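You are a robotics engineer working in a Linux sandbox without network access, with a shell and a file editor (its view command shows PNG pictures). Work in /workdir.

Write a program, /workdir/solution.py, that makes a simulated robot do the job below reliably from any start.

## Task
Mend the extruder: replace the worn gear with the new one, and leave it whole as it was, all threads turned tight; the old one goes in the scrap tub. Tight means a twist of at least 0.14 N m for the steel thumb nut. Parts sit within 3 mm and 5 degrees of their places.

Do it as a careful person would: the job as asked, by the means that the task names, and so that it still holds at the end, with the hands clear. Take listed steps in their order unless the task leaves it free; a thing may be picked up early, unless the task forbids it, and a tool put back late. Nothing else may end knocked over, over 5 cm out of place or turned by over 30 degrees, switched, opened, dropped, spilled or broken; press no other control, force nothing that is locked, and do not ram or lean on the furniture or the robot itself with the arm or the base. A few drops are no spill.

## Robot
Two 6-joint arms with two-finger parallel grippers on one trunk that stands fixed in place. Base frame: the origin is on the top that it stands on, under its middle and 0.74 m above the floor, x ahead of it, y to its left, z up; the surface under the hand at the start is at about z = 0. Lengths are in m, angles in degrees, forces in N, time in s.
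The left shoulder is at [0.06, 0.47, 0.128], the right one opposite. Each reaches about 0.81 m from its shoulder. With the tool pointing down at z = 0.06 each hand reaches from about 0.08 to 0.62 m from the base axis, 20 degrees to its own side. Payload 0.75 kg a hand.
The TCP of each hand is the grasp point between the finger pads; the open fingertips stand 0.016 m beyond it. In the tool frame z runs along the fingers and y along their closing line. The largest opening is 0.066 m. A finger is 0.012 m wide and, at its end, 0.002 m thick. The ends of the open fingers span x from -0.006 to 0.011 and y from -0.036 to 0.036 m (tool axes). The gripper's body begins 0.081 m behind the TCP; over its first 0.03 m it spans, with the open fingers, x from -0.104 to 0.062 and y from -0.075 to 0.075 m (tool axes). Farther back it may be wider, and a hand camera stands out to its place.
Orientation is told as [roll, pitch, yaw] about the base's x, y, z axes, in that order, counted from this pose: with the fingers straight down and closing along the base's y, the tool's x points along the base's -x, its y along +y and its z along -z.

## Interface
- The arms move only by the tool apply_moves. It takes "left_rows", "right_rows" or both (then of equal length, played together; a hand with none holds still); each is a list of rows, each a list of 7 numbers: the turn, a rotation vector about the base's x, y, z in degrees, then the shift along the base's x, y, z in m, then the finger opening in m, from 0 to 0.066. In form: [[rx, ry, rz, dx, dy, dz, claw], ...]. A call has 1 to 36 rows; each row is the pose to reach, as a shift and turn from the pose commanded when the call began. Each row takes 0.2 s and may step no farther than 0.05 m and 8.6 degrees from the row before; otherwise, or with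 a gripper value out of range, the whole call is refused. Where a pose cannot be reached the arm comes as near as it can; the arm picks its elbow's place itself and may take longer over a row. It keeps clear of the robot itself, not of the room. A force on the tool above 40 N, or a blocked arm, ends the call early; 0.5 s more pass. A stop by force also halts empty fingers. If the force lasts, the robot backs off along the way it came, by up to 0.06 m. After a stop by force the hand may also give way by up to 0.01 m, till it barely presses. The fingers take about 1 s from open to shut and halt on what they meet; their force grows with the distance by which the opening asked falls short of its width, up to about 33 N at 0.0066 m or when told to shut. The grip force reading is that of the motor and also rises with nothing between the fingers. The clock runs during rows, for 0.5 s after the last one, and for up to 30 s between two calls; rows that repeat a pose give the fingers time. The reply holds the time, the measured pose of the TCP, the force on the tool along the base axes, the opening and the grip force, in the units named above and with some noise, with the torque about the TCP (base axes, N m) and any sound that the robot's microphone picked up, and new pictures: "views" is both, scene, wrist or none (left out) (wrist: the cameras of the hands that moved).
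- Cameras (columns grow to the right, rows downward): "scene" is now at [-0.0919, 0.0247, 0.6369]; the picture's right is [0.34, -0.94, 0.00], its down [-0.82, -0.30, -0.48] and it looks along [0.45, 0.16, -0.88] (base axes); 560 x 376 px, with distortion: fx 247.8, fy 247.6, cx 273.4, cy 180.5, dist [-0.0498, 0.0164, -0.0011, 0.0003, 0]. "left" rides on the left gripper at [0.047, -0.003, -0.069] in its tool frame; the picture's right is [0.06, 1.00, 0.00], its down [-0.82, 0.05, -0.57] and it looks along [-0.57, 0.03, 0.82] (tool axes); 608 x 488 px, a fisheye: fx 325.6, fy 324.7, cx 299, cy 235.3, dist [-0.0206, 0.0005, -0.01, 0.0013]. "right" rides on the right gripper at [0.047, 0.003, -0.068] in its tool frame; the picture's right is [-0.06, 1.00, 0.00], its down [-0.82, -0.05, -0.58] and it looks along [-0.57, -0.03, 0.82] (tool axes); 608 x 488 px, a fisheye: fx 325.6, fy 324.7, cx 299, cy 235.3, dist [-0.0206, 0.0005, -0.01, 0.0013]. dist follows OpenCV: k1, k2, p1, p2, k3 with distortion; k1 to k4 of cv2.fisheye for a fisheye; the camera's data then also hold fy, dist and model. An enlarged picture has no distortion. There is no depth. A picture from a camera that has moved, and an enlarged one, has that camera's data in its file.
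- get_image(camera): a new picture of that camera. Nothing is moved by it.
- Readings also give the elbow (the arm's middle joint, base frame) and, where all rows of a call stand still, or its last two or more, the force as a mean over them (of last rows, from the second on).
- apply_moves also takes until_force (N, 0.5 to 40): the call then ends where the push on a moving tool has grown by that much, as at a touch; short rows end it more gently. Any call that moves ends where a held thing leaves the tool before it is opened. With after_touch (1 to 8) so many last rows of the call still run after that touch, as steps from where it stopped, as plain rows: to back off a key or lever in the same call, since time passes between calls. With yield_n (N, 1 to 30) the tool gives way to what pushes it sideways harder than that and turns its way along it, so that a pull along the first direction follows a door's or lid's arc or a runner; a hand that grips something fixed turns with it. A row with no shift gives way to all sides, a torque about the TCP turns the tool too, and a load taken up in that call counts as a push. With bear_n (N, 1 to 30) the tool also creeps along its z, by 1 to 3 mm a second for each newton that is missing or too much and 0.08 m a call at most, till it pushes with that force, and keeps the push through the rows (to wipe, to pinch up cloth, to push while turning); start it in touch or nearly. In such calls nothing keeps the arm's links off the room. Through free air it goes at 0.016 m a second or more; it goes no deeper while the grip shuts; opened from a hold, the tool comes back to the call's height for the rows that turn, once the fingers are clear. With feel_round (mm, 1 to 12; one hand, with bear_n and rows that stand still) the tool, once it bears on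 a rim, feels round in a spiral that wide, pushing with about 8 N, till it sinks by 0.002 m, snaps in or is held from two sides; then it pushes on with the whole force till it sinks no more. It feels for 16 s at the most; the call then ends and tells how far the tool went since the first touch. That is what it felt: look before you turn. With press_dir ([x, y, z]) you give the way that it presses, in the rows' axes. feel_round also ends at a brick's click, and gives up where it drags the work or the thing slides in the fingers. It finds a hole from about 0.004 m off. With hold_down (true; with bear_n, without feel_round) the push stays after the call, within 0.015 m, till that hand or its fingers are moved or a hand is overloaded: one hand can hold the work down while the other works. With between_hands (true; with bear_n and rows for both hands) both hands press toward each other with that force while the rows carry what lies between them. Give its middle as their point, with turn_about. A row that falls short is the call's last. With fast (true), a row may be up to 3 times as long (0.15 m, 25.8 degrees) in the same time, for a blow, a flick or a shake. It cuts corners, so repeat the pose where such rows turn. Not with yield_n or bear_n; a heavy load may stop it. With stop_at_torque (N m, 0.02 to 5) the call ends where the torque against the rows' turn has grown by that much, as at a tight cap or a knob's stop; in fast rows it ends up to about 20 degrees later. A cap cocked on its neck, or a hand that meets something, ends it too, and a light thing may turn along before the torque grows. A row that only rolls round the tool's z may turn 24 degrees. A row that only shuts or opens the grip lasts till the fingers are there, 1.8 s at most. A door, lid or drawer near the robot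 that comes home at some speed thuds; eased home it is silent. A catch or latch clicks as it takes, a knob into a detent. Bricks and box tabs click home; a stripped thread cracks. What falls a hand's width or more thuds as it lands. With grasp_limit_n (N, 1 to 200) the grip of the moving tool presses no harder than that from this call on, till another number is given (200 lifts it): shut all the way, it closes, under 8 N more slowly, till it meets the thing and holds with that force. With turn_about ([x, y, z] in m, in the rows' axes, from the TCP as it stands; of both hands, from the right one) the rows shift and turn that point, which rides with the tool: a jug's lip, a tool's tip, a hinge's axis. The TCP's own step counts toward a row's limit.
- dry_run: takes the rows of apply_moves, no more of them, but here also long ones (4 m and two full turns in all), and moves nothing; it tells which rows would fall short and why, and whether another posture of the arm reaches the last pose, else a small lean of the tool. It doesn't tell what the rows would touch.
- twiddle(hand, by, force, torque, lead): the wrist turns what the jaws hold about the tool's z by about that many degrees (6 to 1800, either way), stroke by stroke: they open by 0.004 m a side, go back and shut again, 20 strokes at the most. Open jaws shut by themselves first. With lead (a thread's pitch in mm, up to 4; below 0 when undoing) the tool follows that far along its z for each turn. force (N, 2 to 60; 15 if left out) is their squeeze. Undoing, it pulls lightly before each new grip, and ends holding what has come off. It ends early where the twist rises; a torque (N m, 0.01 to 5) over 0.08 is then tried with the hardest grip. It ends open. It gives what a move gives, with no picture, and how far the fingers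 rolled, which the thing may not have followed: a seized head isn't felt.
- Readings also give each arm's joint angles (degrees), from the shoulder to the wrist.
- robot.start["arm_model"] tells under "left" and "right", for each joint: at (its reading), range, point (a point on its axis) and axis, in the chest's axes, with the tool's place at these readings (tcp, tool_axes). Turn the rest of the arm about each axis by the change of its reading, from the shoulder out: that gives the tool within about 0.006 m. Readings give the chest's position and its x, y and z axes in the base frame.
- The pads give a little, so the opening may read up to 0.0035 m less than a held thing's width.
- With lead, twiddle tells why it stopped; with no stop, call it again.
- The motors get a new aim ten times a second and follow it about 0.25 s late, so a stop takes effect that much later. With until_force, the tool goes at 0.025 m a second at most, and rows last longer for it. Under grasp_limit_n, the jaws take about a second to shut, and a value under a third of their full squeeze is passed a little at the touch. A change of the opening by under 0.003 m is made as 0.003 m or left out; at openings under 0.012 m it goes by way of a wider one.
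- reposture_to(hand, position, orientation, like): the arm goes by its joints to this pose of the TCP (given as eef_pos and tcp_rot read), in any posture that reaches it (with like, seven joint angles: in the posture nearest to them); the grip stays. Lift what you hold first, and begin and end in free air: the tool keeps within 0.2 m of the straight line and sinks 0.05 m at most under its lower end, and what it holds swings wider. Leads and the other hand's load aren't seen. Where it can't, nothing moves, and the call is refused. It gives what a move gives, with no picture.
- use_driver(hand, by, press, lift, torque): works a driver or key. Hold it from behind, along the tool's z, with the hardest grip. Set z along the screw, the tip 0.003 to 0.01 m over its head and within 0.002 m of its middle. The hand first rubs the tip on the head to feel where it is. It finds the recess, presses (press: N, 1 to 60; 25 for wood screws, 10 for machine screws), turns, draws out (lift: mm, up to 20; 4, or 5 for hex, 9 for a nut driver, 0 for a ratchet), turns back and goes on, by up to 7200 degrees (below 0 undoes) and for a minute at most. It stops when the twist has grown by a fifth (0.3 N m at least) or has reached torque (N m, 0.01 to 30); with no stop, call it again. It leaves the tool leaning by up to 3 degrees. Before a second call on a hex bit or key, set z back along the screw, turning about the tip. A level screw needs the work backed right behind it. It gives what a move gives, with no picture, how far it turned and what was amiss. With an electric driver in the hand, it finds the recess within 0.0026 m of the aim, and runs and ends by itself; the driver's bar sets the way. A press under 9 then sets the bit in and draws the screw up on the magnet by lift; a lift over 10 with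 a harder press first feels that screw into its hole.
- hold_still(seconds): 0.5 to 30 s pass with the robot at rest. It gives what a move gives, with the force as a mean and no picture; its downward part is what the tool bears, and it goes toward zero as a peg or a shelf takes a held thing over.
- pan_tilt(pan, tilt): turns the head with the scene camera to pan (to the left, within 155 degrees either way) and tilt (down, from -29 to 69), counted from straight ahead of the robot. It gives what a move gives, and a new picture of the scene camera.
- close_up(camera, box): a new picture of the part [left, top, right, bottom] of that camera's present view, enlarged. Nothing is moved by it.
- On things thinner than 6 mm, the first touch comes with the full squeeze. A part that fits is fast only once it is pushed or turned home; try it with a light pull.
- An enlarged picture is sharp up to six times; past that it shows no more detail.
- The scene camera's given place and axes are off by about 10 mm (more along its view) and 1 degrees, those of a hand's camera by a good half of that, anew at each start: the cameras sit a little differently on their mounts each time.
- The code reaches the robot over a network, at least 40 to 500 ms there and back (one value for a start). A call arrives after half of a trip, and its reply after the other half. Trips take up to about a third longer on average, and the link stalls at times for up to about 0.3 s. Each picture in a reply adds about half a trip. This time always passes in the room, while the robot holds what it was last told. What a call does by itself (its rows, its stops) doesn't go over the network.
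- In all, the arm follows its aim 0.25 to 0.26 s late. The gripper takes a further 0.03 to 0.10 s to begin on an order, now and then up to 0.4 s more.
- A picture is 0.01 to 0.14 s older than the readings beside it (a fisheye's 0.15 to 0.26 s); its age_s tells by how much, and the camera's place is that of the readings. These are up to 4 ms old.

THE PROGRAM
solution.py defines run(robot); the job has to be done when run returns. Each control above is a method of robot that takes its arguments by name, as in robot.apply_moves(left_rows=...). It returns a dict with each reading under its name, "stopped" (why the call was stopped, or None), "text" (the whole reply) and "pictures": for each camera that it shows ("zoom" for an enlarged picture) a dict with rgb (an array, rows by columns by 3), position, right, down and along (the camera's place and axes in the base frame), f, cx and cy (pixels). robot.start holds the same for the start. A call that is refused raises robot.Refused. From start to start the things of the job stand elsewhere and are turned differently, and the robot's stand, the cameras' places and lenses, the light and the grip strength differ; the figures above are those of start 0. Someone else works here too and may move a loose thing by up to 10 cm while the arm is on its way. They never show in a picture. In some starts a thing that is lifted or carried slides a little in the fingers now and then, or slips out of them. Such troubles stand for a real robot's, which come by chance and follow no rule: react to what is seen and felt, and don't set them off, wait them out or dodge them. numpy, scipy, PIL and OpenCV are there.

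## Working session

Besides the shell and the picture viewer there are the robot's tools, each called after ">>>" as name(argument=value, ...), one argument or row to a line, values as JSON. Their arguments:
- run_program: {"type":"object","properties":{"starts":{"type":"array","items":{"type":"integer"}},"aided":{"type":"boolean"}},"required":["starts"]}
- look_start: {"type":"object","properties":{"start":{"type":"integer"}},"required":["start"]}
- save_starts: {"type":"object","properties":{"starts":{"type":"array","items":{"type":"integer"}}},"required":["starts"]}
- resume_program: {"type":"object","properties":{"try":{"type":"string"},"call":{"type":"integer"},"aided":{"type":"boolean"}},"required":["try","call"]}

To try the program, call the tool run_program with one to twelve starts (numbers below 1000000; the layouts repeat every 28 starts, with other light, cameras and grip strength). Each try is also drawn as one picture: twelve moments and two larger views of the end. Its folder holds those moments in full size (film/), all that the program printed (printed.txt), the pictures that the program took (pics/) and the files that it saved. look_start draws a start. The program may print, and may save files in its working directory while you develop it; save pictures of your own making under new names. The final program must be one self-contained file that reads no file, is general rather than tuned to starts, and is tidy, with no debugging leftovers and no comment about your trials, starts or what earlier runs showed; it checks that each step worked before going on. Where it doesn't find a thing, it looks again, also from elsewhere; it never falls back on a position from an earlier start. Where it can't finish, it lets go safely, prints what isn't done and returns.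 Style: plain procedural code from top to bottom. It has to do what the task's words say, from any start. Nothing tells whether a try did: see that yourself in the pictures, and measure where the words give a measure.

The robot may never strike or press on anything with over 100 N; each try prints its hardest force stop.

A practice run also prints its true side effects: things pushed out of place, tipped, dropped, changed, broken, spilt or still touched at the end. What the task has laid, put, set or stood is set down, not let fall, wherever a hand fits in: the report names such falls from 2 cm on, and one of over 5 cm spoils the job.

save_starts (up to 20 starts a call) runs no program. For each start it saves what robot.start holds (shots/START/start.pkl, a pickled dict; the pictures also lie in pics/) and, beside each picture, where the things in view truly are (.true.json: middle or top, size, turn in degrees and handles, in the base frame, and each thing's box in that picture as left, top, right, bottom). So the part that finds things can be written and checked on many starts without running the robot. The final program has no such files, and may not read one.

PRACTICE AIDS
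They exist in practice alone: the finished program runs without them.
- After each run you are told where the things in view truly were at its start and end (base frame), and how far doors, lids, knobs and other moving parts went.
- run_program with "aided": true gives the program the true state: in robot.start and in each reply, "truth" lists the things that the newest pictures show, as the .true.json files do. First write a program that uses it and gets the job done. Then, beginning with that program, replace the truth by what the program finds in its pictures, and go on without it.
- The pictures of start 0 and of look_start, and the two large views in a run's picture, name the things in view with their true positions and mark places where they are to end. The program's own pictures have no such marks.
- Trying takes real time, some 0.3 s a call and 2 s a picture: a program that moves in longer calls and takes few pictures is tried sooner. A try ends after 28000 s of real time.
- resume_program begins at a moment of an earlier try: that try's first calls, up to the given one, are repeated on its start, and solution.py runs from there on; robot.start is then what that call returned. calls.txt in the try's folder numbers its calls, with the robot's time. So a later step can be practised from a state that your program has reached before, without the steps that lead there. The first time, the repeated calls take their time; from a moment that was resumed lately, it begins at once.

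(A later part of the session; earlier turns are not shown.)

```bash
cd /workdir && sed -n 1,470p sol.py
```

```text
"""Mend the extruder: strip the stack, scrap the worn gear, build it up again and tighten the nuts.

Lengths are in mm and angles in degrees. A pose is a 4 x 4 matrix, in the base frame unless said
otherwise. A step is a rotation vector and a shift, six numbers in the base's axes.
"""
import re

import cv2
import numpy as np
from numpy.linalg import inv, norm
from scipy.spatial.transform import Rotation


# ---------------------------------------------------------------------------- poses and shapes

def pose(turn=(0, 0, 0), shift=(0, 0, 0)):
    T = np.eye(4)
    T[:3, :3] = Rotation.from_rotvec(np.radians(turn)).as_matrix()
    T[:3, 3] = shift
    return T


def at(x, y, z, yaw=0.):
    return pose((0, 0, yaw), (x, y, z))


def turn_of(T):
    return np.degrees(Rotation.from_matrix(T[:3, :3]).as_rotvec())


def yaw_of(T):
    return np.degrees(np.arctan2(-T[0, 1], T[1, 1]))


def tilt_of(T):
    return np.degrees(np.arccos(min(abs(T[2, 2]), 1.)))


def wrap(angle):
    return (angle + 180) % 360 - 180


def carry(T, points):
    return np.asarray(points) @ T[:3, :3].T + T[:3, 3]


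def nudge(T, step):
    return pose(turn_of(pose(step[:3]) @ T), T[:3, 3] + step[3:])


def gap(A, B):
    """The step that takes pose A to pose B."""
    return np.r_[turn_of(B @ inv(A)), B[:3, 3] - A[:3, 3]]


def raised(T, height):
    return at(0, 0, height) @ T


def apart(A, B):
    return norm(A[:2, 3] - B[:2, 3])


def ring(r, z, y=0.):
    a = np.radians(np.arange(0, 360, 7.5))
    return np.column_stack([r * np.cos(a), y + r * np.sin(a), np.full(len(a), z)])


def rod(r, low, high, y=0.):
    return np.vstack([ring(r, low, y), ring(r, high, y)])


def slab(half_x, half_y, low, high, corner=0., chamfer=0.):
    layers = []
    for inset, z in ((chamfer, low), (0, low + chamfer), (0, high - chamfer), (chamfer, high)):
        arc = ring(corner - inset, z)[:13:2] + [half_x - corner, half_y - corner, 0]
        layers += [arc * [sx, sy, 1] for sx in (-1, 1) for sy in (-1, 1)]
    return np.vstack(layers)


def lattice(xs, ys, zs):
    return np.array([[x, y, z] for x in xs for y in ys for z in zs], float)


# ---------------------------------------------------------------------------- what things look like
# A model lists convex bodies from front to back: (kind of edge or None, corners, hides those behind).
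# A part's origin is the middle of its underside, the extruder's is on the bench under the bridge.

STUD_Y, STUD_TIP, SHAFT_Y, SHAFT_TIP = 54., 107., -7.7, 93.2
NUT_DOWN, NUT_LOOSE, PITCH = 95., 100., .8
TIGHT = .14     # N m

GEAR = {'model': [('dark', ring(2.7, 27.5), False), ('any', rod(7.95, 18, 27.5), True),
                  ('any', ring(21, 17.8), True)],
        'rings': [(2.7, 27.5), (7.9, 27.5), (21, 17.8)],
        'half': (23.5, 23.5, 14), 'width': 16, 'grip': 23.7}
BEARING = {'model': [('light', ring(4.44, 8), False), ('dark', ring(6.31, 8), False)],
           'rings': [(4.44, 8), (6.31, 8)], 'half': (8, 8, 4), 'width': 16, 'grip': 6.5}
NUT = {'model': [('any', ring(3.3, 12.1), False), ('any', ring(8.67, 12.1), True)],
       'rings': [(3.3, 12.1), (8.67, 12.1)], 'half': (9, 9, 6), 'width': 18, 'grip': 7.5}
BRIDGE = {'model': [('dark', ring(2.93, 10, y), False) for y in (-STUD_Y, SHAFT_Y, STUD_Y)]
          + [('orange', slab(12, 64, 0, 10), True)],
          'half': (12, 64, 5), 'width': 24, 'grip': 7.}
SHAPE = {'right nut': NUT, 'left nut': NUT, 'bridge': BRIDGE, 'bearing': BEARING,
         'worn gear': GEAR, 'new gear': GEAR}
# For each part: its y on the extruder, the height at which it rests there, and the tip of its pin.
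SEAT = {'right nut': (-STUD_Y, NUT_LOOSE, STUD_TIP), 'left nut': (STUD_Y, NUT_LOOSE, STUD_TIP),
        'bridge': (0., 85., STUD_TIP), 'bearing': (SHAFT_Y, 76., SHAFT_TIP),
        'worn gear': (SHAFT_Y, 48., SHAFT_TIP), 'new gear': (SHAFT_Y, 48., SHAFT_TIP)}

# The robot. Points of a finger are in the tool frame, with y counted from its inner face.
SHOULDER = {'right': np.array([60., -470., 128.]), 'left': np.array([60., 470., 128.])}
FINGER_TIP = np.array([[8.39, 0, 16], [-1.38, -.16, 15.68], [8.39, 1.57, 16], [-16.45, 4.08, -25],
                       [12.42, 11.17, -5]])
FINGER = [np.array([[8.39, 0, 16], [-1.38, -.16, 15.68], [8.39, 1.57, 16], [-25, 6.5, -48],
                    [16.3, 20.3, -25], [15, 4, -25]]),
          np.array([[-25, 6.5, -48], [20, 6, -25], [22, 20, -22], [22, 70, -22], [-25, 70, -48]])]
GRIPPER = np.vstack([lattice((-17, 13), (-27, 27), (-10,)), lattice((-25, 18), (-55, -35, 35, 55), (-45,)),
                     lattice((-20, 30), range(-75, 76, 25), (-81, -105)),
                     lattice((62,), (-20, 20), (-60, -100)),
                     lattice((-55, -80, -104), (-28, 0, 28), (-90,)), lattice((-118,), (-28, 0, 28), (-120,)),
                     ring(50, -200)[::6]])
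PAD = np.array([2.5, 0., 12.])      # where the fingers hold a thing
WRIST, ARM_LENGTH = 200., 598.      # from the TCP back to the wrist, and from there to the shoulder at most
TRAVEL = 175.                       # commanded height at which a carried part clears the extruder
WALL = 330.                         # the gripper stays short of this x
HAND_VIEW = (140, 40, 460, 340)
BENCH = (-130., 290., -440., 440.)  # x and y limits of the area that is searched
HANDY = np.array([5., -225.])       # the middle of the right hand's best working area
LEANS = (0, 6, -6, 12, -12, 17, -17, 22, -22, 30, -30, 40, -40)

NOW = {}        # the newest readings
ARM = {}        # for each hand: commanded pose, calibration and what it holds
ROOM = {}       # extruder, tub, leaflet, free bench and the scene camera's calibration
PLACE = {}      # where each part was last seen
MOUNTED = set()
TWISTS = {}     # for each nut, the twist at the end of each tightening stroke


def extruder_model():
    """The extruder with the parts that are on it."""
    model = []
    for nut in ('right nut', 'left nut'):
        y = SEAT[nut][0]
        if nut in MOUNTED:
            model.append((None, rod(9, NUT_DOWN, NUT_LOOSE + 12, y), True))
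        else:
            model.append(('any', np.vstack([ring(1.5, STUD_TIP, y), rod(2.53, 96, 105.5, y)]), True))
    if 'bridge' in MOUNTED:
        model.append(('orange', slab(12, 64, 85, 95), True))
    else:
        model.append(('any', ring(1.7, SHAFT_TIP, SHAFT_Y), False))
    if MOUNTED & {'worn gear', 'new gear'}:
        model += [(None, rod(24, 58, 66, SHAFT_Y), True), (None, rod(8, 66, 84, SHAFT_Y), True)]
    return model + [('blue', rod(6.4, 48, 85, y), True) for y in (-STUD_Y, STUD_Y)] + [
        (None, slab(5, 40, 48, 57) + [25, -14, 0], True),
        ('blue', slab(30.08, 63.95, 42.3, 48.3, 5.5, .8), True),
        ('plate', slab(45.2, 80.3, 1.2, 5.2, 5.6, .8), True)]


def seat_of(part, z=None):
    y, rest, _ = SEAT[part]
    return ROOM['extruder'] @ at(0, y, rest if z is None else z)


# ---------------------------------------------------------------------------- vision

def ramp(value, zero, one):
    return np.clip((value - zero) / (one - zero), 0, 1)


def likeness(kind, rgb):
    """How much these colours look like this kind of surface, from 0 to 1."""
    level = np.log(rgb + 8.)
    red, blue = level[..., 0] - level[..., 1], level[..., 2] - level[..., 1]
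    if kind == 'blue':
        return ramp(blue - red, .35, .65)
    if kind == 'orange':
        return ramp(red, .42, .6) * ramp(-blue, .2, .45)
    if kind == 'red':
        return ramp(red, .6, .8) * ramp(-blue, .45, .25)
    return ramp(-blue, .17, .3) * ramp(red, .55, .45)


def edge_gate(kind, inside, outside):
    """How well the colours on the two sides suit this kind of edge."""
    if kind in ('blue', 'orange'):
        return likeness(kind, inside) * (1 - likeness(kind, outside))
    if kind == 'plate':
        return (1 - likeness('wood', inside)) * (1 - likeness('blue', inside)) * likeness('wood', outside)
    if kind == 'finger':
        return ramp(inside.max(-1), 110, 70) * ramp(outside.max(-1) - inside.max(-1), 10, 40)
    if kind == 'dark':
        return ramp(outside.mean(-1) / (inside.mean(-1) + 5), 1.15, 1.6)
    if kind == 'light':
        return edge_gate('dark', outside, inside)
    return 1.


def project(pic, points):
    q = carry(inv(pic['eye']), points)
    return q[..., :2] / np.maximum(q[..., 2:], 1.) * pic['f'] + [pic['cx'], pic['cy']]


def sample(image, pixels):
    pixels = pixels.astype('f4')
    return cv2.remap(image, pixels[..., 0], pixels[..., 1], cv2.INTER_LINEAR)


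def hide(mask, pixels):
    hull = cv2.convexHull(np.clip(pixels, -9000, 9000).round().astype(np.int32))
    cv2.fillConvexPoly(mask, hull, 1)
    cv2.polylines(mask, [hull], True, 1, 8)


def outlines(pic, model, T, spacing):
    """For each body: its kind of edge, and the visible points of its outline with their normals."""
    hidden = pic['hidden'].copy()
    found = []
    for kind, corners, hides in model:
        pixels = project(pic, carry(T, corners))
        if kind:
            first = cv2.convexHull(pixels.astype('f4'), returnPoints=False)[:, 0]
            second = np.roll(first, -1)
            side = pixels[second] - pixels[first]
            length = norm(side, axis=1) + 1e-9
            ends = np.r_[0, np.cumsum(length)]
            count = int(np.clip(ends[-1] / spacing, 16, 600))
            along = (np.arange(count) + .5) * ends[-1] / count
            k = np.searchsorted(ends, along) - 1
            share = ((along - ends[k]) / length[k])[:, None]
            points = corners[first[k]] * (1 - share) + corners[second[k]] * share
            normals = side[k, ::-1] * [1, -1] / length[k, None]
            where = project(pic, carry(T, points))
            seen = (where > 8).all(1) & (where < np.array(hidden.shape[::-1]) - 9).all(1)
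            seen[seen] = hidden[where[seen, 1].astype(int), where[seen, 0].astype(int)] == 0
            if seen.any():
                found.append((kind, points[seen], normals[seen], where[seen]))
        if hides:
            hide(hidden, pixels)
    return found


def find_edges(pic, kind, where, normals, reach):
    """The best edge of this kind within reach along each normal, and how far it is to be trusted."""
    line = where[:, None] + normals[:, None] * np.arange(-reach - 5, reach + 6)[:, None]
    across = (normals[:, ::-1] * [1.5, -1.5])[:, None]
    profile = sum(sample(pic['rgb'], line + k * across) for k in (-1, 0, 1)) / 3
    shifted = [profile[:, k:k + 2 * reach + 3] for k in range(9)]
    slope = norm(shifted[3] - shifted[5], axis=2) * (np.minimum(shifted[2], shifted[6]).max(2) > 0)
    score = slope * edge_gate(kind, sum(shifted[:3]) / 3, sum(shifted[6:]) / 3)
    score = score[:, 1:-1] * (slope[:, 1:-1] >= np.maximum(slope[:, :-2], slope[:, 2:]))
    best = np.argmax(score * (1 - .5 * (np.arange(-reach, reach + 1) / (reach + 1)) ** 2), 1)
    rows = np.arange(len(where))
    before, peak, after = (slope[rows, best + k] for k in range(3))
    fine = np.clip(.5 * (before - after) / np.minimum(before - 2 * peak + after, -1e-6), -.5, .5)
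    return where + normals * (best - reach + fine)[:, None], ramp(score[rows, best], 6, 25)


def fit(pic, model, T, slack, reaches=(10, 6, 3, 3), spacing=4):
    """Lay a model on the picture's edges, starting at pose T, which may be off by about slack
    (degrees, mm). Gives the pose, and the number and share of outline points that found their edge."""
    start, eye = T, pic['eye']
    stiffness = 1 / np.repeat(slack, 3) ** 2.
    for reach in reaches:
        bodies = [(points, normals) + find_edges(pic, kind, where, normals, reach)
                  for kind, points, normals, where in outlines(pic, model, T, spacing)]
        if not bodies:
            return T, 0, 0.
        points, normals, edges, trust = (np.concatenate(column) for column in zip(*bodies))
        for k in range(6):
            world = carry(T, points)
            q = carry(inv(eye), world)
            miss = ((edges - project(pic, world)) * normals).sum(1)
            pull = np.column_stack([normals, -(normals * q[:, :2]).sum(1) / q[:, 2]]) @ eye[:3, :3].T
            pull *= pic['f'] / q[:, 2:]
            J = np.hstack([np.radians(np.cross(world - T[:3, 3], pull)), pull])
            scale = max(.6, reach * .6 * .7 ** k)
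            weight = trust / (scale + miss ** 2 / scale) ** 2
            T = nudge(T, np.linalg.solve(J.T @ (J * weight[:, None]) + np.diag(stiffness),
                                         J.T @ (weight * miss) + stiffness * gap(T, start)))
    good = (trust > .3) & (abs(miss) < 1.3)
    return T, int(good.sum()), float(good.mean())


def best_shift(pic, model, T, shifts):
    """The pose, of T moved by these shifts, at which the outlines part the right colours best."""
    image = cv2.GaussianBlur(pic['rgb'], (0, 0), 1.5)
    total = np.zeros(len(shifts))
    for kind, points, normals, _ in outlines(pic, model, T, 12):
        if kind != 'any':
            where = project(pic, carry(T, points)[None] + shifts[:, None])
            inside, outside = sample(image, where - 6 * normals), sample(image, where + 6 * normals)
            total += (edge_gate(kind, inside, outside) * (outside.max(-1) > 0)).sum(1)
    return at(*shifts[np.argmax(total)]) @ T


def plane(area, z, cell):
    """A grid of points at height z; its rows go along x and its columns along y."""
    x, y = np.meshgrid(np.arange(area[0], area[1], cell), np.arange(area[2], area[3], cell), indexing='ij')
    return np.dstack([x, y, np.full(x.shape, float(z))])


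def top_view(pics, points):
    """The colours at these points, each from the first picture that shows it, and which are shown."""
    image, shown = np.zeros(points.shape, 'f4'), np.zeros(points.shape[:2], bool)
    for pic in pics:
        where = project(pic, points)
        colour = sample(pic['rgb'], where)
        new = ~shown & (sample(1 - pic['hidden'].astype('f4'), where) > .99) & (colour.max(2) > 0)
        image[new] = colour[new]
        shown |= new
    return image, shown


def patches(pics, kind, area, z, least):
    """Poses of the patches of this colour at height z that cover so many square mm, largest first.
    A pose's y runs along the patch."""
    points = plane(area, z, 1.)
    mask = (likeness(kind, top_view(pics, points)[0]) > .5).astype('u1')
    mask = cv2.morphologyEx(mask, cv2.MORPH_CLOSE, np.ones((5, 5)))
    contours = cv2.findContours(mask, cv2.RETR_EXTERNAL, cv2.CHAIN_APPROX_NONE)[0]
    found = []
    for contour in sorted(contours, key=cv2.contourArea, reverse=True):
        if cv2.contourArea(contour) > least:
            corners = cv2.boxPoints(cv2.minAreaRect(contour))[:, ::-1] + points[0, 0, :2]
            side = max(corners[1] - corners[0], corners[2] - corners[1], key=norm)
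            found.append(at(*corners.mean(0), z, np.degrees(np.arctan(-side[0] / (side[1] + 1e-9)))))
    return found


def ring_centres(pics, rings, area, z, cell, count):
    """Poses on a surface at height z where the pictures best show these rings (radius, height)."""
    total = 0.
    for radius, height in rings:
        image, shown = top_view(pics, plane(area, z + height, cell))
        level = cv2.GaussianBlur(np.log(image + 20), (0, 0), .8)
        dx, dy = np.gradient(level, axis=(0, 1))
        strength = (dx ** 2 + dy ** 2).sum(2) + .001
        field = ((dx + 1j * dy) ** 2).sum(2) / strength * cv2.erode(shown.astype('u1'), np.ones((7, 7)))
        size = int(radius / cell) + 4
        x, y = np.mgrid[-size:size + 1, -size:size + 1]
        band = np.exp(-(np.hypot(x, y) - radius / cell) ** 2 / 2)
        kernel = band / band.sum() * np.exp(2j * np.arctan2(y, x))
        total = total + cv2.filter2D(field.real, -1, kernel.real) + cv2.filter2D(field.imag, -1, kernel.imag)
    peaks = np.argwhere((total == cv2.dilate(total, np.ones((15, 15)))) & (total > .1 * len(rings)))
    peaks = sorted(peaks, key=lambda p: -total[p[0], p[1]])[:count]
    return [at(area[0] + i * cell, area[2] + j * cell, z) for i, j in peaks]


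def colour_suits(pic, part, T):
    """Tells the parts apart whose edges are alike, and a lying bridge's ends by its middle hole."""
    def colour(r, z, y=0.):
        return np.median(sample(pic['rgb'], project(pic, carry(T, ring(r, z, y)))[None])[0], axis=0)
    if SHAPE[part] is GEAR:
        red, _, blue = colour(5.5, 28)
        return (blue > .6 * red) == (part == 'new gear')
    if SHAPE[part] is NUT:
        top = colour(5.4, 12).mean()
        return top > .6 * min(colour(3.9, 12).mean(), colour(7.3, 12).mean())
    if part == 'bridge' and T[2, 3] < 25:
        return colour(2, 10, SHAFT_Y)[0] < .75 * colour(5.5, 10, SHAFT_Y)[0]
    return True


def confirm(pic, part, guesses, slack):
    """The best fit of the part from these guesses, or None where none is convincing."""
    best, most = None, 0.
    for guess in guesses:
        T, count, share = fit(pic, SHAPE[part]['model'], guess, slack, (8, 5, 3, 3), 3)
        log('  fit', part, brief(T), count, round(share, 2), bool(colour_suits(pic, part, T)))  #D
        least = {'worn gear': .38, 'new gear': .5, 'bridge': .7}.get(part, .58)
        if count >= 25 and share > least and count * share > most and colour_suits(pic, part, T):
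            best, most = T, count * share
    return best


def around(T, reach):
    return T[0, 3] - reach, T[0, 3] + reach, T[1, 3] - reach, T[1, 3] + reach


def guesses_for(pics, part, area, z, cell):
    """Where in the area the part might stand on a surface at height z, likeliest first."""
    if part == 'bridge':
        return [T @ at(0, 0, -10, yaw) for T in patches(pics, 'orange', area, z + 10, 1000)[:3]
                for yaw in (0, 180)]
    others = [other for other in PLACE if other != part and other not in MOUNTED]
    return [T for T in ring_centres(pics, SHAPE[part]['rings'], area, z, cell, 8)
            if not any(apart(T, PLACE[other]) < min(SHAPE[other]['half'][:2]) for other in others)][:5]


def guesses_near(pic, part, T, z):
    """Guesses from a hand's picture, which may show the bridge only in part."""
    guesses = guesses_for([pic], part, around(T, 120), z, .5)
    if part == 'bridge':
        shifts = lattice((-2, 0, 2), range(-40, 41, 2), (0,))
        return [best_shift(pic, BRIDGE['model'], guess, shifts @ guess[:3, :3].T) for guess in guesses]
    return guesses


# ---------------------------------------------------------------------------- moving an arm

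def measured(hand):
    """The tool's pose as the motors tell it."""
    turn = Rotation.from_euler('xyz', NOW[hand + '_tcp_rot'], degrees=True).as_rotvec()
    return pose(np.degrees(turn), 1000 * np.array(NOW[hand + '_eef_pos'])) @ pose((0, 180, 0))


def other_than(hand):
    return 'left' if hand == 'right' else 'right'


def facing(hand):
    """The yaw at which the hand's camera looks along the extruder, from its own side."""
    return 90 if hand == 'right' else -90


def opening(hand):
    return 1000 * NOW[hand + '_width']


def heading(hand, T):
    """The direction from the shoulder to the wrist when the tool is at T."""
    x, y, _ = carry(T, (0, 0, -WRIST)) - SHOULDER[hand]
    return np.degrees(np.arctan2(y, x))


def roll_of(hand, T):
    return wrap(yaw_of(T) - heading(hand, T))


def reading_error(hand, T):
    """The step from the measured to the true pose near T. Its turn swings round with the arm."""
    error = ARM[hand]['error']
    return np.r_[carry(at(0, 0, 0, heading(hand, T)), error[:3]), error[3:]]


def tool(hand):
    """The tool's true pose."""
    return nudge(measured(hand), reading_error(hand, measured(hand)))


def command_for(hand, T):
    return nudge(T, -reading_error(hand, T))


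def stance(point, yaw, lean=0.):
    """The tool pose with its pads at the point, the fingers leaning away from the camera's side."""
    return at(*point, yaw) @ pose((0, 180 - lean, 0)) @ at(*-PAD)


def between(hand, A, B, mm=25., degrees=8.):
    """Poses from A to B, turning the way round that keeps the wrist within its range."""
    spin = roll_of(hand, B) - roll_of(hand, A) + wrap(heading(hand, B) - heading(hand, A))
    spin = np.array([0, 0, spin, 0, 0, 0])
    rest = gap(nudge(A, spin), B)
    count = int(max(norm(rest[3:]) / mm, (norm(spin) + norm(rest[:3])) / degrees)) + 1
    return [nudge(nudge(A, spin * s), rest * s) for s in np.arange(1, count + 1) / count]


def rows_for(hand, commands):
    arm = ARM[hand]
    return [(np.r_[gap(arm['aim'], T), arm['width']] / [1, 1, 1, 1000, 1000, 1000, 1000]).tolist()
            for T in commands]


def send(robot, hand, commands, width=None, torque=None):
    """Run through these commanded poses. A stop is an error, but for a turn that is to go up to
    a torque: that tells whether the torque was met or the fingers slipped off."""
    arm = ARM[hand]
```

```bash
cd /workdir && sed -n 470,920p sol.py
```

```text
    arm = ARM[hand]
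    arm['width'] = arm['width'] if width is None else width
    arm['parked'] = False
    options = {} if torque is None else {'stop_at_torque': torque}
    for k in range(0, len(commands), 36):
        batch = commands[k:k + 36]
        NOW.update(robot.apply_moves(**{hand + '_rows': rows_for(hand, batch)}, **options))
        trouble, rest = NOW['stopped'], gap(measured(hand), batch[-1])
        if 'out of reach' in NOW['text'] and (norm(rest[:3]) > 4 or norm(rest[3:] / (1, 1, 2.5)) > 10):
            trouble = trouble or 'the arm fell short'
        arm['aim'] = measured(hand) if trouble else batch[-1]
        if trouble and torque and ('torque' in trouble or 'left the tool' in trouble):
            return True
        if trouble:
            raise RuntimeError(trouble)
    return False


def follow(robot, hand, commands, mm=25.):
    """Go in straight lines from one commanded pose to the next, and come to rest."""
    path = [ARM[hand]['aim']]
    for T in commands:
        path += between(hand, path[-1], T, mm)
    send(robot, hand, path[1:] + path[-1:])


def fingers(robot, hand, width):
    send(robot, hand, [ARM[hand]['aim']], width)


def rise(robot, hand, height, mm=12.):
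    """Go straight up until the tool truly is at this height."""
    for _ in range(3):
        if tool(hand)[2, 3] > height:
            return
        goal = command_for(hand, tool(hand))[2, 3] + height - tool(hand)[2, 3]
        follow(robot, hand, [raised(ARM[hand]['aim'], max(goal + 20 - ARM[hand]['aim'][2, 3], 8))], mm)


def reset_aim(robot, hand):
    """Rows are relative. Name the present pose outright, so that the commanded pose is known exactly."""
    aim = ARM[hand]['aim']
    angles = Rotation.from_matrix((aim @ pose((0, 180, 0)))[:3, :3]).as_euler('xyz', degrees=True)
    try:
        NOW.update(robot.reposture_to(hand=hand, position=(aim[:3, 3] / 1000).tolist(),
                                      orientation=angles.tolist(), like=NOW[hand + '_joint angles']))
    except robot.Refused:
        return
    if NOW['stopped']:
        ARM[hand]['aim'] = measured(hand)
        raise RuntimeError(NOW['stopped'])


def in_lane(T):
    """The pose moved to the line over the extruder, along which the hand may turn freely."""
    return pose(turn_of(T), (ROOM['extruder'][0, 3], np.clip(T[1, 3], -290, 290), TRAVEL))


def along_lane(hand, here, there):
    """Commanded poses in the lane. Wide turns are made on the hand's own side, away from the mast."""
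    lane = [in_lane(here), in_lane(there)]
    if norm(gap(here, there)[:3]) > 25:
        side = np.sign(SHOULDER[hand][1])
        y = side * max(min(side * end[1, 3] for end in lane), 190)
        lane[1:1] = [at(0, y - end[1, 3], 0) @ end for end in lane]
    return lane


def route(hand, T):
    """Commanded poses that lead to the true pose T: up, along the lane and down."""
    here, there = ARM[hand]['aim'], command_for(hand, T)
    if apart(here, there) < 25 and norm(gap(here, there)[:3]) < 15:
        return [raised(there, max(here[2, 3] - there[2, 3], 0)), there]
    up, down = (raised(end, max(TRAVEL - end[2, 3], 0)) for end in (here, there))
    return [up] + along_lane(hand, here, there) + [down, there]


def park(robot, hand):
    """Take the hand up and aside, clear of the other arm and of the scene camera's view."""
    arm = ARM[hand]
    if arm['parked']:
        return
    side = np.sign(SHOULDER[hand][1])
    rest = at(140, 300 * side, 345, -90 * side) @ pose((0, 180, 0))
    if 'extruder' in ROOM:
        rise(robot, hand, TRAVEL - 20)
        way = along_lane(hand, arm['aim'], rest)[:-1] + [raised(in_lane(rest), 90)]
    else:
        back = at(-40, 0, 0) @ arm['aim']
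        high = raised(back, max(350 - back[2, 3], 0))
        way = [back, high, pose(turn_of(rest), high[:3, 3])]
        if back[1, 3] * side > 400:
            way += [pose(turn_of(rest), (235, y * side, 350)) for y in (530, 410) if y < back[1, 3] * side]
    follow(robot, hand, way + [rest])
    reset_aim(robot, hand)
    arm['parked'] = True


def travel(robot, hand, T):
    park(robot, other_than(hand))
    if len(route(hand, T)) > 2:
        rise(robot, hand, TRAVEL - 20)
    follow(robot, hand, route(hand, T))


def approach(robot, hand, T, tolerance, point=np.eye(4), tries=6):
    """Bring a point of the tool to where it would be with the tool at T.

    The joints' friction leaves the tool off its command by an amount that depends on how it came.
    So it comes the same way each time, and the command is corrected by what was left."""
    arm = ARM[hand]
    outward = at(0, 0, 0, heading(hand, T))
    command = nudge(command_for(hand, T), np.r_[0, 0, 0, carry(outward, (.2, -1.2, 2.5))])
    for attempt in range(tries):
        way = [nudge(command, np.r_[0, 0, 3 * side, carry(outward, (-4 * s, 6 * side, 30 * s))])
               for s in (1, 1, .8, .6, .44, .3, .2, .12, .06, 0) for side in [ramp(s, .3, 1)]]
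        clear = raised(arm['aim'], max(way[0][2, 3] - arm['aim'][2, 3], 0))
        send(robot, hand, between(hand, arm['aim'], clear) + between(hand, clear, way[0]) + way[1:])
        miss = gap(tool(hand) @ point, T @ point)
        log('  approach', miss.round(2))  #D
        if norm(miss[3:5]) < tolerance and abs(miss[2]) < max(tolerance, .4) and -4 < miss[5] < 2:
            return True
        command = nudge(command, miss * [0, 0, 1, 1, 1, 1] * (1 if attempt == 0 else .7))
    return False


def lower(robot, hand, z, point=np.eye(4), stride=3., beyond=0., push=7.):
    """Let a point of the tool down to height z, and in short steps so far beyond.
    Tells whether it met something: the force grew by push, or the tool stopped following."""
    arm = ARM[hand]
    heights, forces, asked = [(tool(hand) @ point)[2, 3]], [], []
    while heights[-1] > z - beyond + .5:
        asked.append(np.clip(.8 * (heights[-1] - z), min(stride, 1.5), stride))
        send(robot, hand, [raised(arm['aim'], -asked[-1] * s) for s in (.5, 1)])
        heights.append((tool(hand) @ point)[2, 3])
        forces.append(NOW[hand + '_ft_force'][2])
        log('  lower', (tool(hand) @ point)[:3, 3].round(1), gap(measured(hand), arm['aim'])[3:].round(1), NOW[hand + '_ft_force'])  #D
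        back = np.searchsorted(np.cumsum(asked[::-1]), 5) + 1
        stalled = back <= len(asked) and heights[-1 - back] - heights[-1] < .25 * sum(asked[-back:])
        if stalled or forces[-1] > max(np.median(forces[:3]), 3) + push:
            return True
    return False


# ---------------------------------------------------------------------------- choosing how to hold the hand

def obstacles(ignored):
    """Boxes (pose, half sizes) that the gripper has to keep clear of."""
    boxes = [(ROOM['extruder'] @ at(0, 0, 33), (32, 66, 33)), (ROOM['extruder'] @ at(0, 0, 56), (12, 64, 56)),
             (at(WALL + 500, 0, 0), (500, 2000, 2000)), (at(0, 0, -500), (2000, 2000, 505))]
    if 'leaflet' in ROOM:
        boxes.append(ROOM['leaflet'])
    if 'tub' in ROOM and ignored != 'tub':
        boxes.append((raised(ROOM['tub'], -15), (45, 60, 15)))
    return boxes + [(T @ at(0, 0, SHAPE[part]['half'][2]), SHAPE[part]['half'])
                    for part, T in PLACE.items() if part != ignored and part not in MOUNTED]


def clearance(T, boxes):
    """The least distance of the gripper from the boxes; below 0 where it is in one."""
    least = np.inf
    for box, half in boxes:
        beyond = abs(carry(inv(box) @ T, GRIPPER)) - half
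        least = min(least, (norm(np.maximum(beyond, 0), axis=1) + np.minimum(beyond.max(1), 0)).min())
    return least


def within_reach(hand, T, spare=0.):
    wrist = carry(raised(T, max(TRAVEL - T[2, 3], 0)), (0, 0, -WRIST)) - SHOULDER[hand]
    return norm(wrist) < ARM_LENGTH - spare and norm(wrist[:2]) > 110 and abs(roll_of(hand, T)) < 166


def passable(robot, hand, commands, exempt=0):
    """Asks the robot whether the arm can go from one of these commanded poses to the next.
    It may be at full stretch in so many rows at the beginning."""
    path = [ARM[hand]['aim']]
    for command in commands:
        path += between(hand, path[-1], command, 150, 40)
    text = robot.dry_run(**{hand + '_rows': rows_for(hand, path[1:])})['text']
    if 'short' in text and exempt: log('  dry', text[:200])  #D
    rows = [int(row) for row in re.findall(r'\d+', text.split('(')[0])]
    return 'short' not in text or 'stretched' in text and max(rows, default=99) <= exempt


def tour(hand, T, spare):
    """Commanded poses so far to each side of T."""
    return [at(*shift) @ command_for(hand, T) for shift in ring(spare, -3)[::12]]


def choose(robot, options, ignored=None):
    """Of the options (drawback, hand, tool pose), the hand and pose with most room that can be reached.
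    Poses like those that led to a mishap come later."""
    boxes = obstacles(ignored)
    ranked = []
    for drawback, hand, T in options:
        if within_reach(hand, T):
            above = raised(T, max(TRAVEL - 20 - T[2, 3], 0))
            way = between(hand, raised(in_lane(T), -20), above, 40) + between(hand, above, T, 60)
            room = min(clearance(step, boxes) for step in way)
            drawback += 6 * sum(norm(gap(T, failed)) < 18 for failed in ROOM['mishaps'])
            if room > -10:
                ranked.append((drawback + .02 * abs(roll_of(hand, T)) - min(room, 15), hand, T))
    ranked.sort(key=lambda option: option[0])
    for spare, count in ((8, 200), (2, 600)):
        for _, hand, T in ranked[:count]:
            park(robot, other_than(hand))
            if passable(robot, hand, route(hand, raised(T, 40)) + tour(hand, T, spare), 3):
                log('choose', hand, brief(T), 'roll', round(roll_of(hand, T)), 'cost', round(_, 1), spare)  #D
                ROOM['choice'] = T
                return hand, T
    raise RuntimeError('no hand gets there')


def leans_for(hand, point):
    """The leans of the fingers with which the hand works at the point with ease."""
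    x, y, _ = point - SHOULDER[hand]
    poses = [(lean, stance(point, np.degrees(np.arctan2(y, x)), lean)) for lean in LEANS if abs(lean) <= 30]
    return [lean for lean, T in poses if within_reach(hand, T, 20)]


# ---------------------------------------------------------------------------- looking

def camera_pose(shot):
    axes = Rotation.from_matrix(np.array([shot['right'], shot['down'], shot['along']]).T)
    return pose(np.degrees(axes.as_rotvec()), 1000 * np.array(shot['position']))


def close_up(robot, camera, box):
    shot = robot.close_up(camera=camera, box=[int(edge) for edge in box])['pictures']['zoom']
    return {'rgb': shot['rgb'].astype('f4'), 'hidden': np.zeros(shot['rgb'].shape[:2], 'u1'),
            'f': shot['f'], 'cx': shot['cx'], 'cy': shot['cy'], 'eye': camera_pose(shot)}


def scene_picture(robot, area, z=0.):
    """An enlarged picture of this area from the scene camera."""
    where = project(ROOM['head'], lattice(area[:2], area[2:], (0, z)))
    size = ROOM['head']['size']
    pic = close_up(robot, 'scene', np.r_[np.maximum(where.min(0), 0), np.minimum(where.max(0), size)])
    pic['eye'] = ROOM['scene error'] @ pic['eye']
    keep('scene', pic)  #D
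    return pic


def both_fingers(hand, points):
    return [(points + [0, opening(hand) / 2, 0]) * [1, side, 1] for side in (-1, 1)]


def hand_picture(robot, hand):
    """A picture from the hand's camera, with the fingers masked. The first one also tells, from the
    fingers' edges, how the camera sits on its mount."""
    arm = ARM[hand]
    pic = close_up(robot, hand, HAND_VIEW)
    if not arm['mount known']:
        pic['eye'] = arm['mount']
        model = [('finger', points, False) for points in both_fingers(hand, FINGER_TIP)]
        span = np.arange(-24, 25, 1.5)
        T = best_shift(pic, model, np.eye(4), lattice(span, span, range(-24, 25, 4)) @ arm['mount'][:3, :3].T)
        T, count, share = fit(pic, model, T, (.7, 10), (12, 8, 5, 3, 3), 5)
        log('mount', hand, count, round(share, 2), gap(np.eye(4), T).round(2))  #D
        if count > 100:
            arm['mount'], arm['mount known'] = inv(T) @ arm['mount'], True
    pic['eye'] = tool(hand) @ arm['mount']
    for body in FINGER:
        for points in both_fingers(hand, body):
            hide(pic['hidden'], project(pic, carry(tool(hand), points)))
    keep(hand, pic)  #D
    return pic


def take_bearings(pic, hand):
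    """Learn from the extruder in the picture where the hand truly is."""
    arm, model = ARM[hand], extruder_model()
    span = range(-8, 9, 2) if arm['sighted'] else range(-40, 41, 2)
    T = best_shift(pic, model, ROOM['extruder'], lattice(span, span, (0,)))
    T = fit(pic, model, T, (5, 10), (20, 14, 10), 6)[0]
    T, count, share = fit(pic, model, T, (5, 10), (10, 6, 3, 3), 5)
    true = ROOM['extruder'] @ inv(T) @ tool(hand)
    log('bearings', hand, count, round(share, 2), 'change', gap(tool(hand), true).round(2))  #D
    keep('bearings', pic, model, T)  #D
    if count < 110 or share < .5:
        arm['sighted'] = False
        raise RuntimeError('the %s hand does not see the extruder well' % hand)
    error = gap(measured(hand), true)
    arm['error'] = np.r_[carry(at(0, 0, 0, -heading(hand, true)), error[:3]), error[3:]]
    arm['sighted'] = True
    pic['eye'] = tool(hand) @ arm['mount']


def get_acquainted(robot, hand):
    """Before a hand works, it looks at the extruder."""
    arm = ARM[hand]
    if arm['sighted'] and arm['mount known']:
        return
    side = np.sign(SHOULDER[hand][1])
    for x, y in ((0, 40), (-20, 60), (15, 20), (0, 90)):
        point = carry(ROOM['extruder'], (x, y * side, 150))
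        travel(robot, hand, stance(point, -90 * side, leans_for(hand, point)[0]))
        if not arm['holds']:
            fingers(robot, hand, 30)
        try:
            take_bearings(hand_picture(robot, hand), hand)
        except RuntimeError:
            continue
        if arm['mount known']:
            return
    raise RuntimeError('the %s hand cannot find the extruder' % hand)


def look_at(robot, hand, part):
    """Find the part with the hand's camera, near where it is thought to be."""
    pic, guess = hand_picture(robot, hand), PLACE[part]
    if part in MOUNTED:
        take_bearings(pic, hand)
        heights = range(-6, 7, 2) if SHAPE[part] is NUT else (0, 3)
        T = confirm(pic, part, [raised(guess, z) for z in heights], (.5, 2))
    else:
        slack = (3, 5) if part == 'bridge' else (1, 5)
        T = confirm(pic, part, [guess], slack)
        if T is None or apart(T, guess) > 3:
            T = confirm(pic, part, [guess] + guesses_near(pic, part, guess, guess[2, 3]), slack)
    log('look', part, brief(T), truth(part))  #D
    if T is None:
        del PLACE[part]
        raise RuntimeError('the %s is not where it was' % part)
    keep('part', pic, SHAPE[part]['model'], T)  #D
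    PLACE[part] = T
    return T


def look_in_hand(robot, hand):
    """Measure how the part lies in the fingers, where it may have slid. Tells whether it was seen."""
    arm = ARM[hand]
    pic, part = hand_picture(robot, hand), arm['holds']
    guess = tool(hand) @ arm['grip']
    T = confirm(pic, part, [guess], (3, 3))
    if T is None or norm(gap(guess, T)[3:]) > 1.5:
        shifts = lattice((-6, -3, 0, 3, 6), (0,), (-3, 0, 3, 6))
        T = confirm(pic, part, [tool(hand) @ at(*shift) @ arm['grip'] for shift in shifts], (6, 4))
    log('in hand', part, None if T is None else gap(guess, T).round(2), brief(T), truth(part))  #D
    if T is None:
        return False
    keep('held', pic, SHAPE[part]['model'], T)  #D
    arm['grip'] = inv(tool(hand)) @ T
    return True


def find_extruder(robot):
    """Find the extruder with the scene camera, and correct that camera's pose by it."""
    for pan in (0, 12, -12):
        shot = robot.pan_tilt(pan=pan, tilt=68)['pictures']['scene']
        ROOM['head'] = {'eye': camera_pose(shot), 'size': shot['rgb'].shape[1::-1],
                        'f': shot['f'], 'cx': shot['cx'], 'cy': shot['cy']}
        ROOM['scene error'] = np.eye(4)
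        wide = scene_picture(robot, (-50, 250, -280, 280), 100)
        for bridge in sorted(patches([wide], 'orange', BENCH, 90, 1200), key=lambda T: T[0, 3]):
            pic = scene_picture(robot, around(bridge, 90), 100)
            span = range(-20, 21, 2)
            T = best_shift(pic, extruder_model(), raised(bridge, -90), lattice(span, span, (0,)))
            T, count, share = fit(pic, extruder_model(), T, (1, 12), (14, 10, 6, 3, 3))
            log('extruder', brief(T), count, round(share, 2))  #D
            keep('extruder', pic, extruder_model(), T)  #D
            if count > 120 and share > .55:
                ROOM['extruder'] = at(T[0, 3], T[1, 3], 0, yaw_of(T))
                ROOM['scene error'] = ROOM['extruder'] @ inv(T)
                return
    raise RuntimeError('the extruder was not found')


def find_leaflet(points, wood):
    """The leaflet stands behind the extruder and leans back. Its foot is where the bare bench ends."""
    x, y = points[:, 0, 0], points[0, :, 1]
    covered = ~wood & (cv2.blur(wood.astype('f4'), (1, 30), anchor=(0, 0)) < .2)
    covered[x < ROOM['extruder'][0, 3] + 52] = False
    foot = np.where(covered.any(0), x[covered.argmax(0)], np.inf)
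    lines = [(start, slope) for start in np.arange(140, 250, 2.) for slope in np.arange(-.3, .3, .01)]
    start, slope = max(lines, key=lambda line: (abs(foot - line[0] - line[1] * y) < 3).sum())
    on_it = y[abs(foot - start - slope * y) < 4]
    ROOM.pop('leaflet', None)
    if len(on_it) > 60:
        middle = max(y, key=lambda c: (abs(on_it - c) < 210).sum() - .1 * abs(on_it.mean() - c))
        front = at(start + slope * middle, middle, 0, -np.degrees(np.arctan(slope)))
        ROOM['leaflet'] = (front @ pose((0, 15, 0)) @ at(40, 0, 147), (40, 212, 147))
        log('leaflet', brief(front @ at(77, 0, 0)), len(on_it), truth('leaflet'))  #D


def survey(robot):
    """With the hands out of the way, find the tub, the leaflet and the free bench. Gives the pictures."""
    for hand in ARM:
        park(robot, hand)
    pics = [scene_picture(robot, BENCH[:2] + span) for span in ((BENCH[2], 10), (-10, BENCH[3]))]
    for tub in patches(pics, 'red', BENCH, 30, 4000)[:1]:
        ROOM['tub'] = tub
        log('tub', brief(tub), truth('scrap tub'))  #D
    points = plane(BENCH, 0, 2.)
    image = top_view(pics, points)[0]
    wood = cv2.medianBlur((likeness('wood', image) > .5).astype('u1'), 3) > 0
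    find_leaflet(points, wood)
    ROOM['bench'] = (points, wood)
    keep_map(image, wood)  #D
    return pics


def view_pin(robot, part):
    """Hold the right hand over the part's pin, with the fingers open."""
    get_acquainted(robot, 'right')
    travel(robot, 'right', stance(grip_point(part, seat_of(part, SEAT[part][2] + 21)), 90))
    fingers(robot, 'right', SHAPE[part]['width'] + 10)


def search(robot, part):
    """Find a part whose place is not known: on its pin if it was there last, else with the scene
    camera, and else with the hands' cameras."""
    if part in MOUNTED:
        view_pin(robot, part)
        guesses = [seat_of(part, z) for z in np.arange(SEAT[part][1] - 6, SEAT[part][2], 3)]
        T = confirm(hand_picture(robot, 'right'), part, guesses, (2, 2))
        if T is not None and apart(T, seat_of(part)) < 5:
            PLACE[part] = T
            return
        MOUNTED.remove(part)
    pics = survey(robot)
    for guess in guesses_for(pics, part, BENCH, 0, .8):
        pic = scene_picture(robot, around(guess, 80 if part == 'bridge' else 45), 30)
        T = confirm(pic, part, [guess], (3, 3) if part == 'bridge' else (1, 3))
        if T is not None and -15 < T[2, 3] < 22:
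            ray = T[:3, 3] - pic['eye'][:3, 3]
            PLACE[part] = at(*-ray * T[2, 3] / ray[2]) @ T
            log('search', part, brief(T), brief(PLACE[part]), truth(part))  #D
            return
    for hand in ARM:
        get_acquainted(robot, hand)
        side = np.sign(SHOULDER[hand][1])
        for y in (40, 120, 200, 280):
            for x in (90, 0):
                view = stance((x, y * side, TRAVEL - 12), -90 * side)
                if passable(robot, hand, route(hand, view)):
                    travel(robot, hand, view)
                    pic = hand_picture(robot, hand)
                    T = confirm(pic, part, guesses_near(pic, part, view, 0), (3, 5))
                    if T is not None and -8 < T[2, 3] < 12:
                        PLACE[part] = T
                        return
    raise RuntimeError('the %s was not found' % part)


# ---------------------------------------------------------------------------- handling parts

def grip_point(part, T, lean=0.):
    return carry(T, (0, 0, SHAPE[part]['grip'] + .08 * abs(lean)))
```

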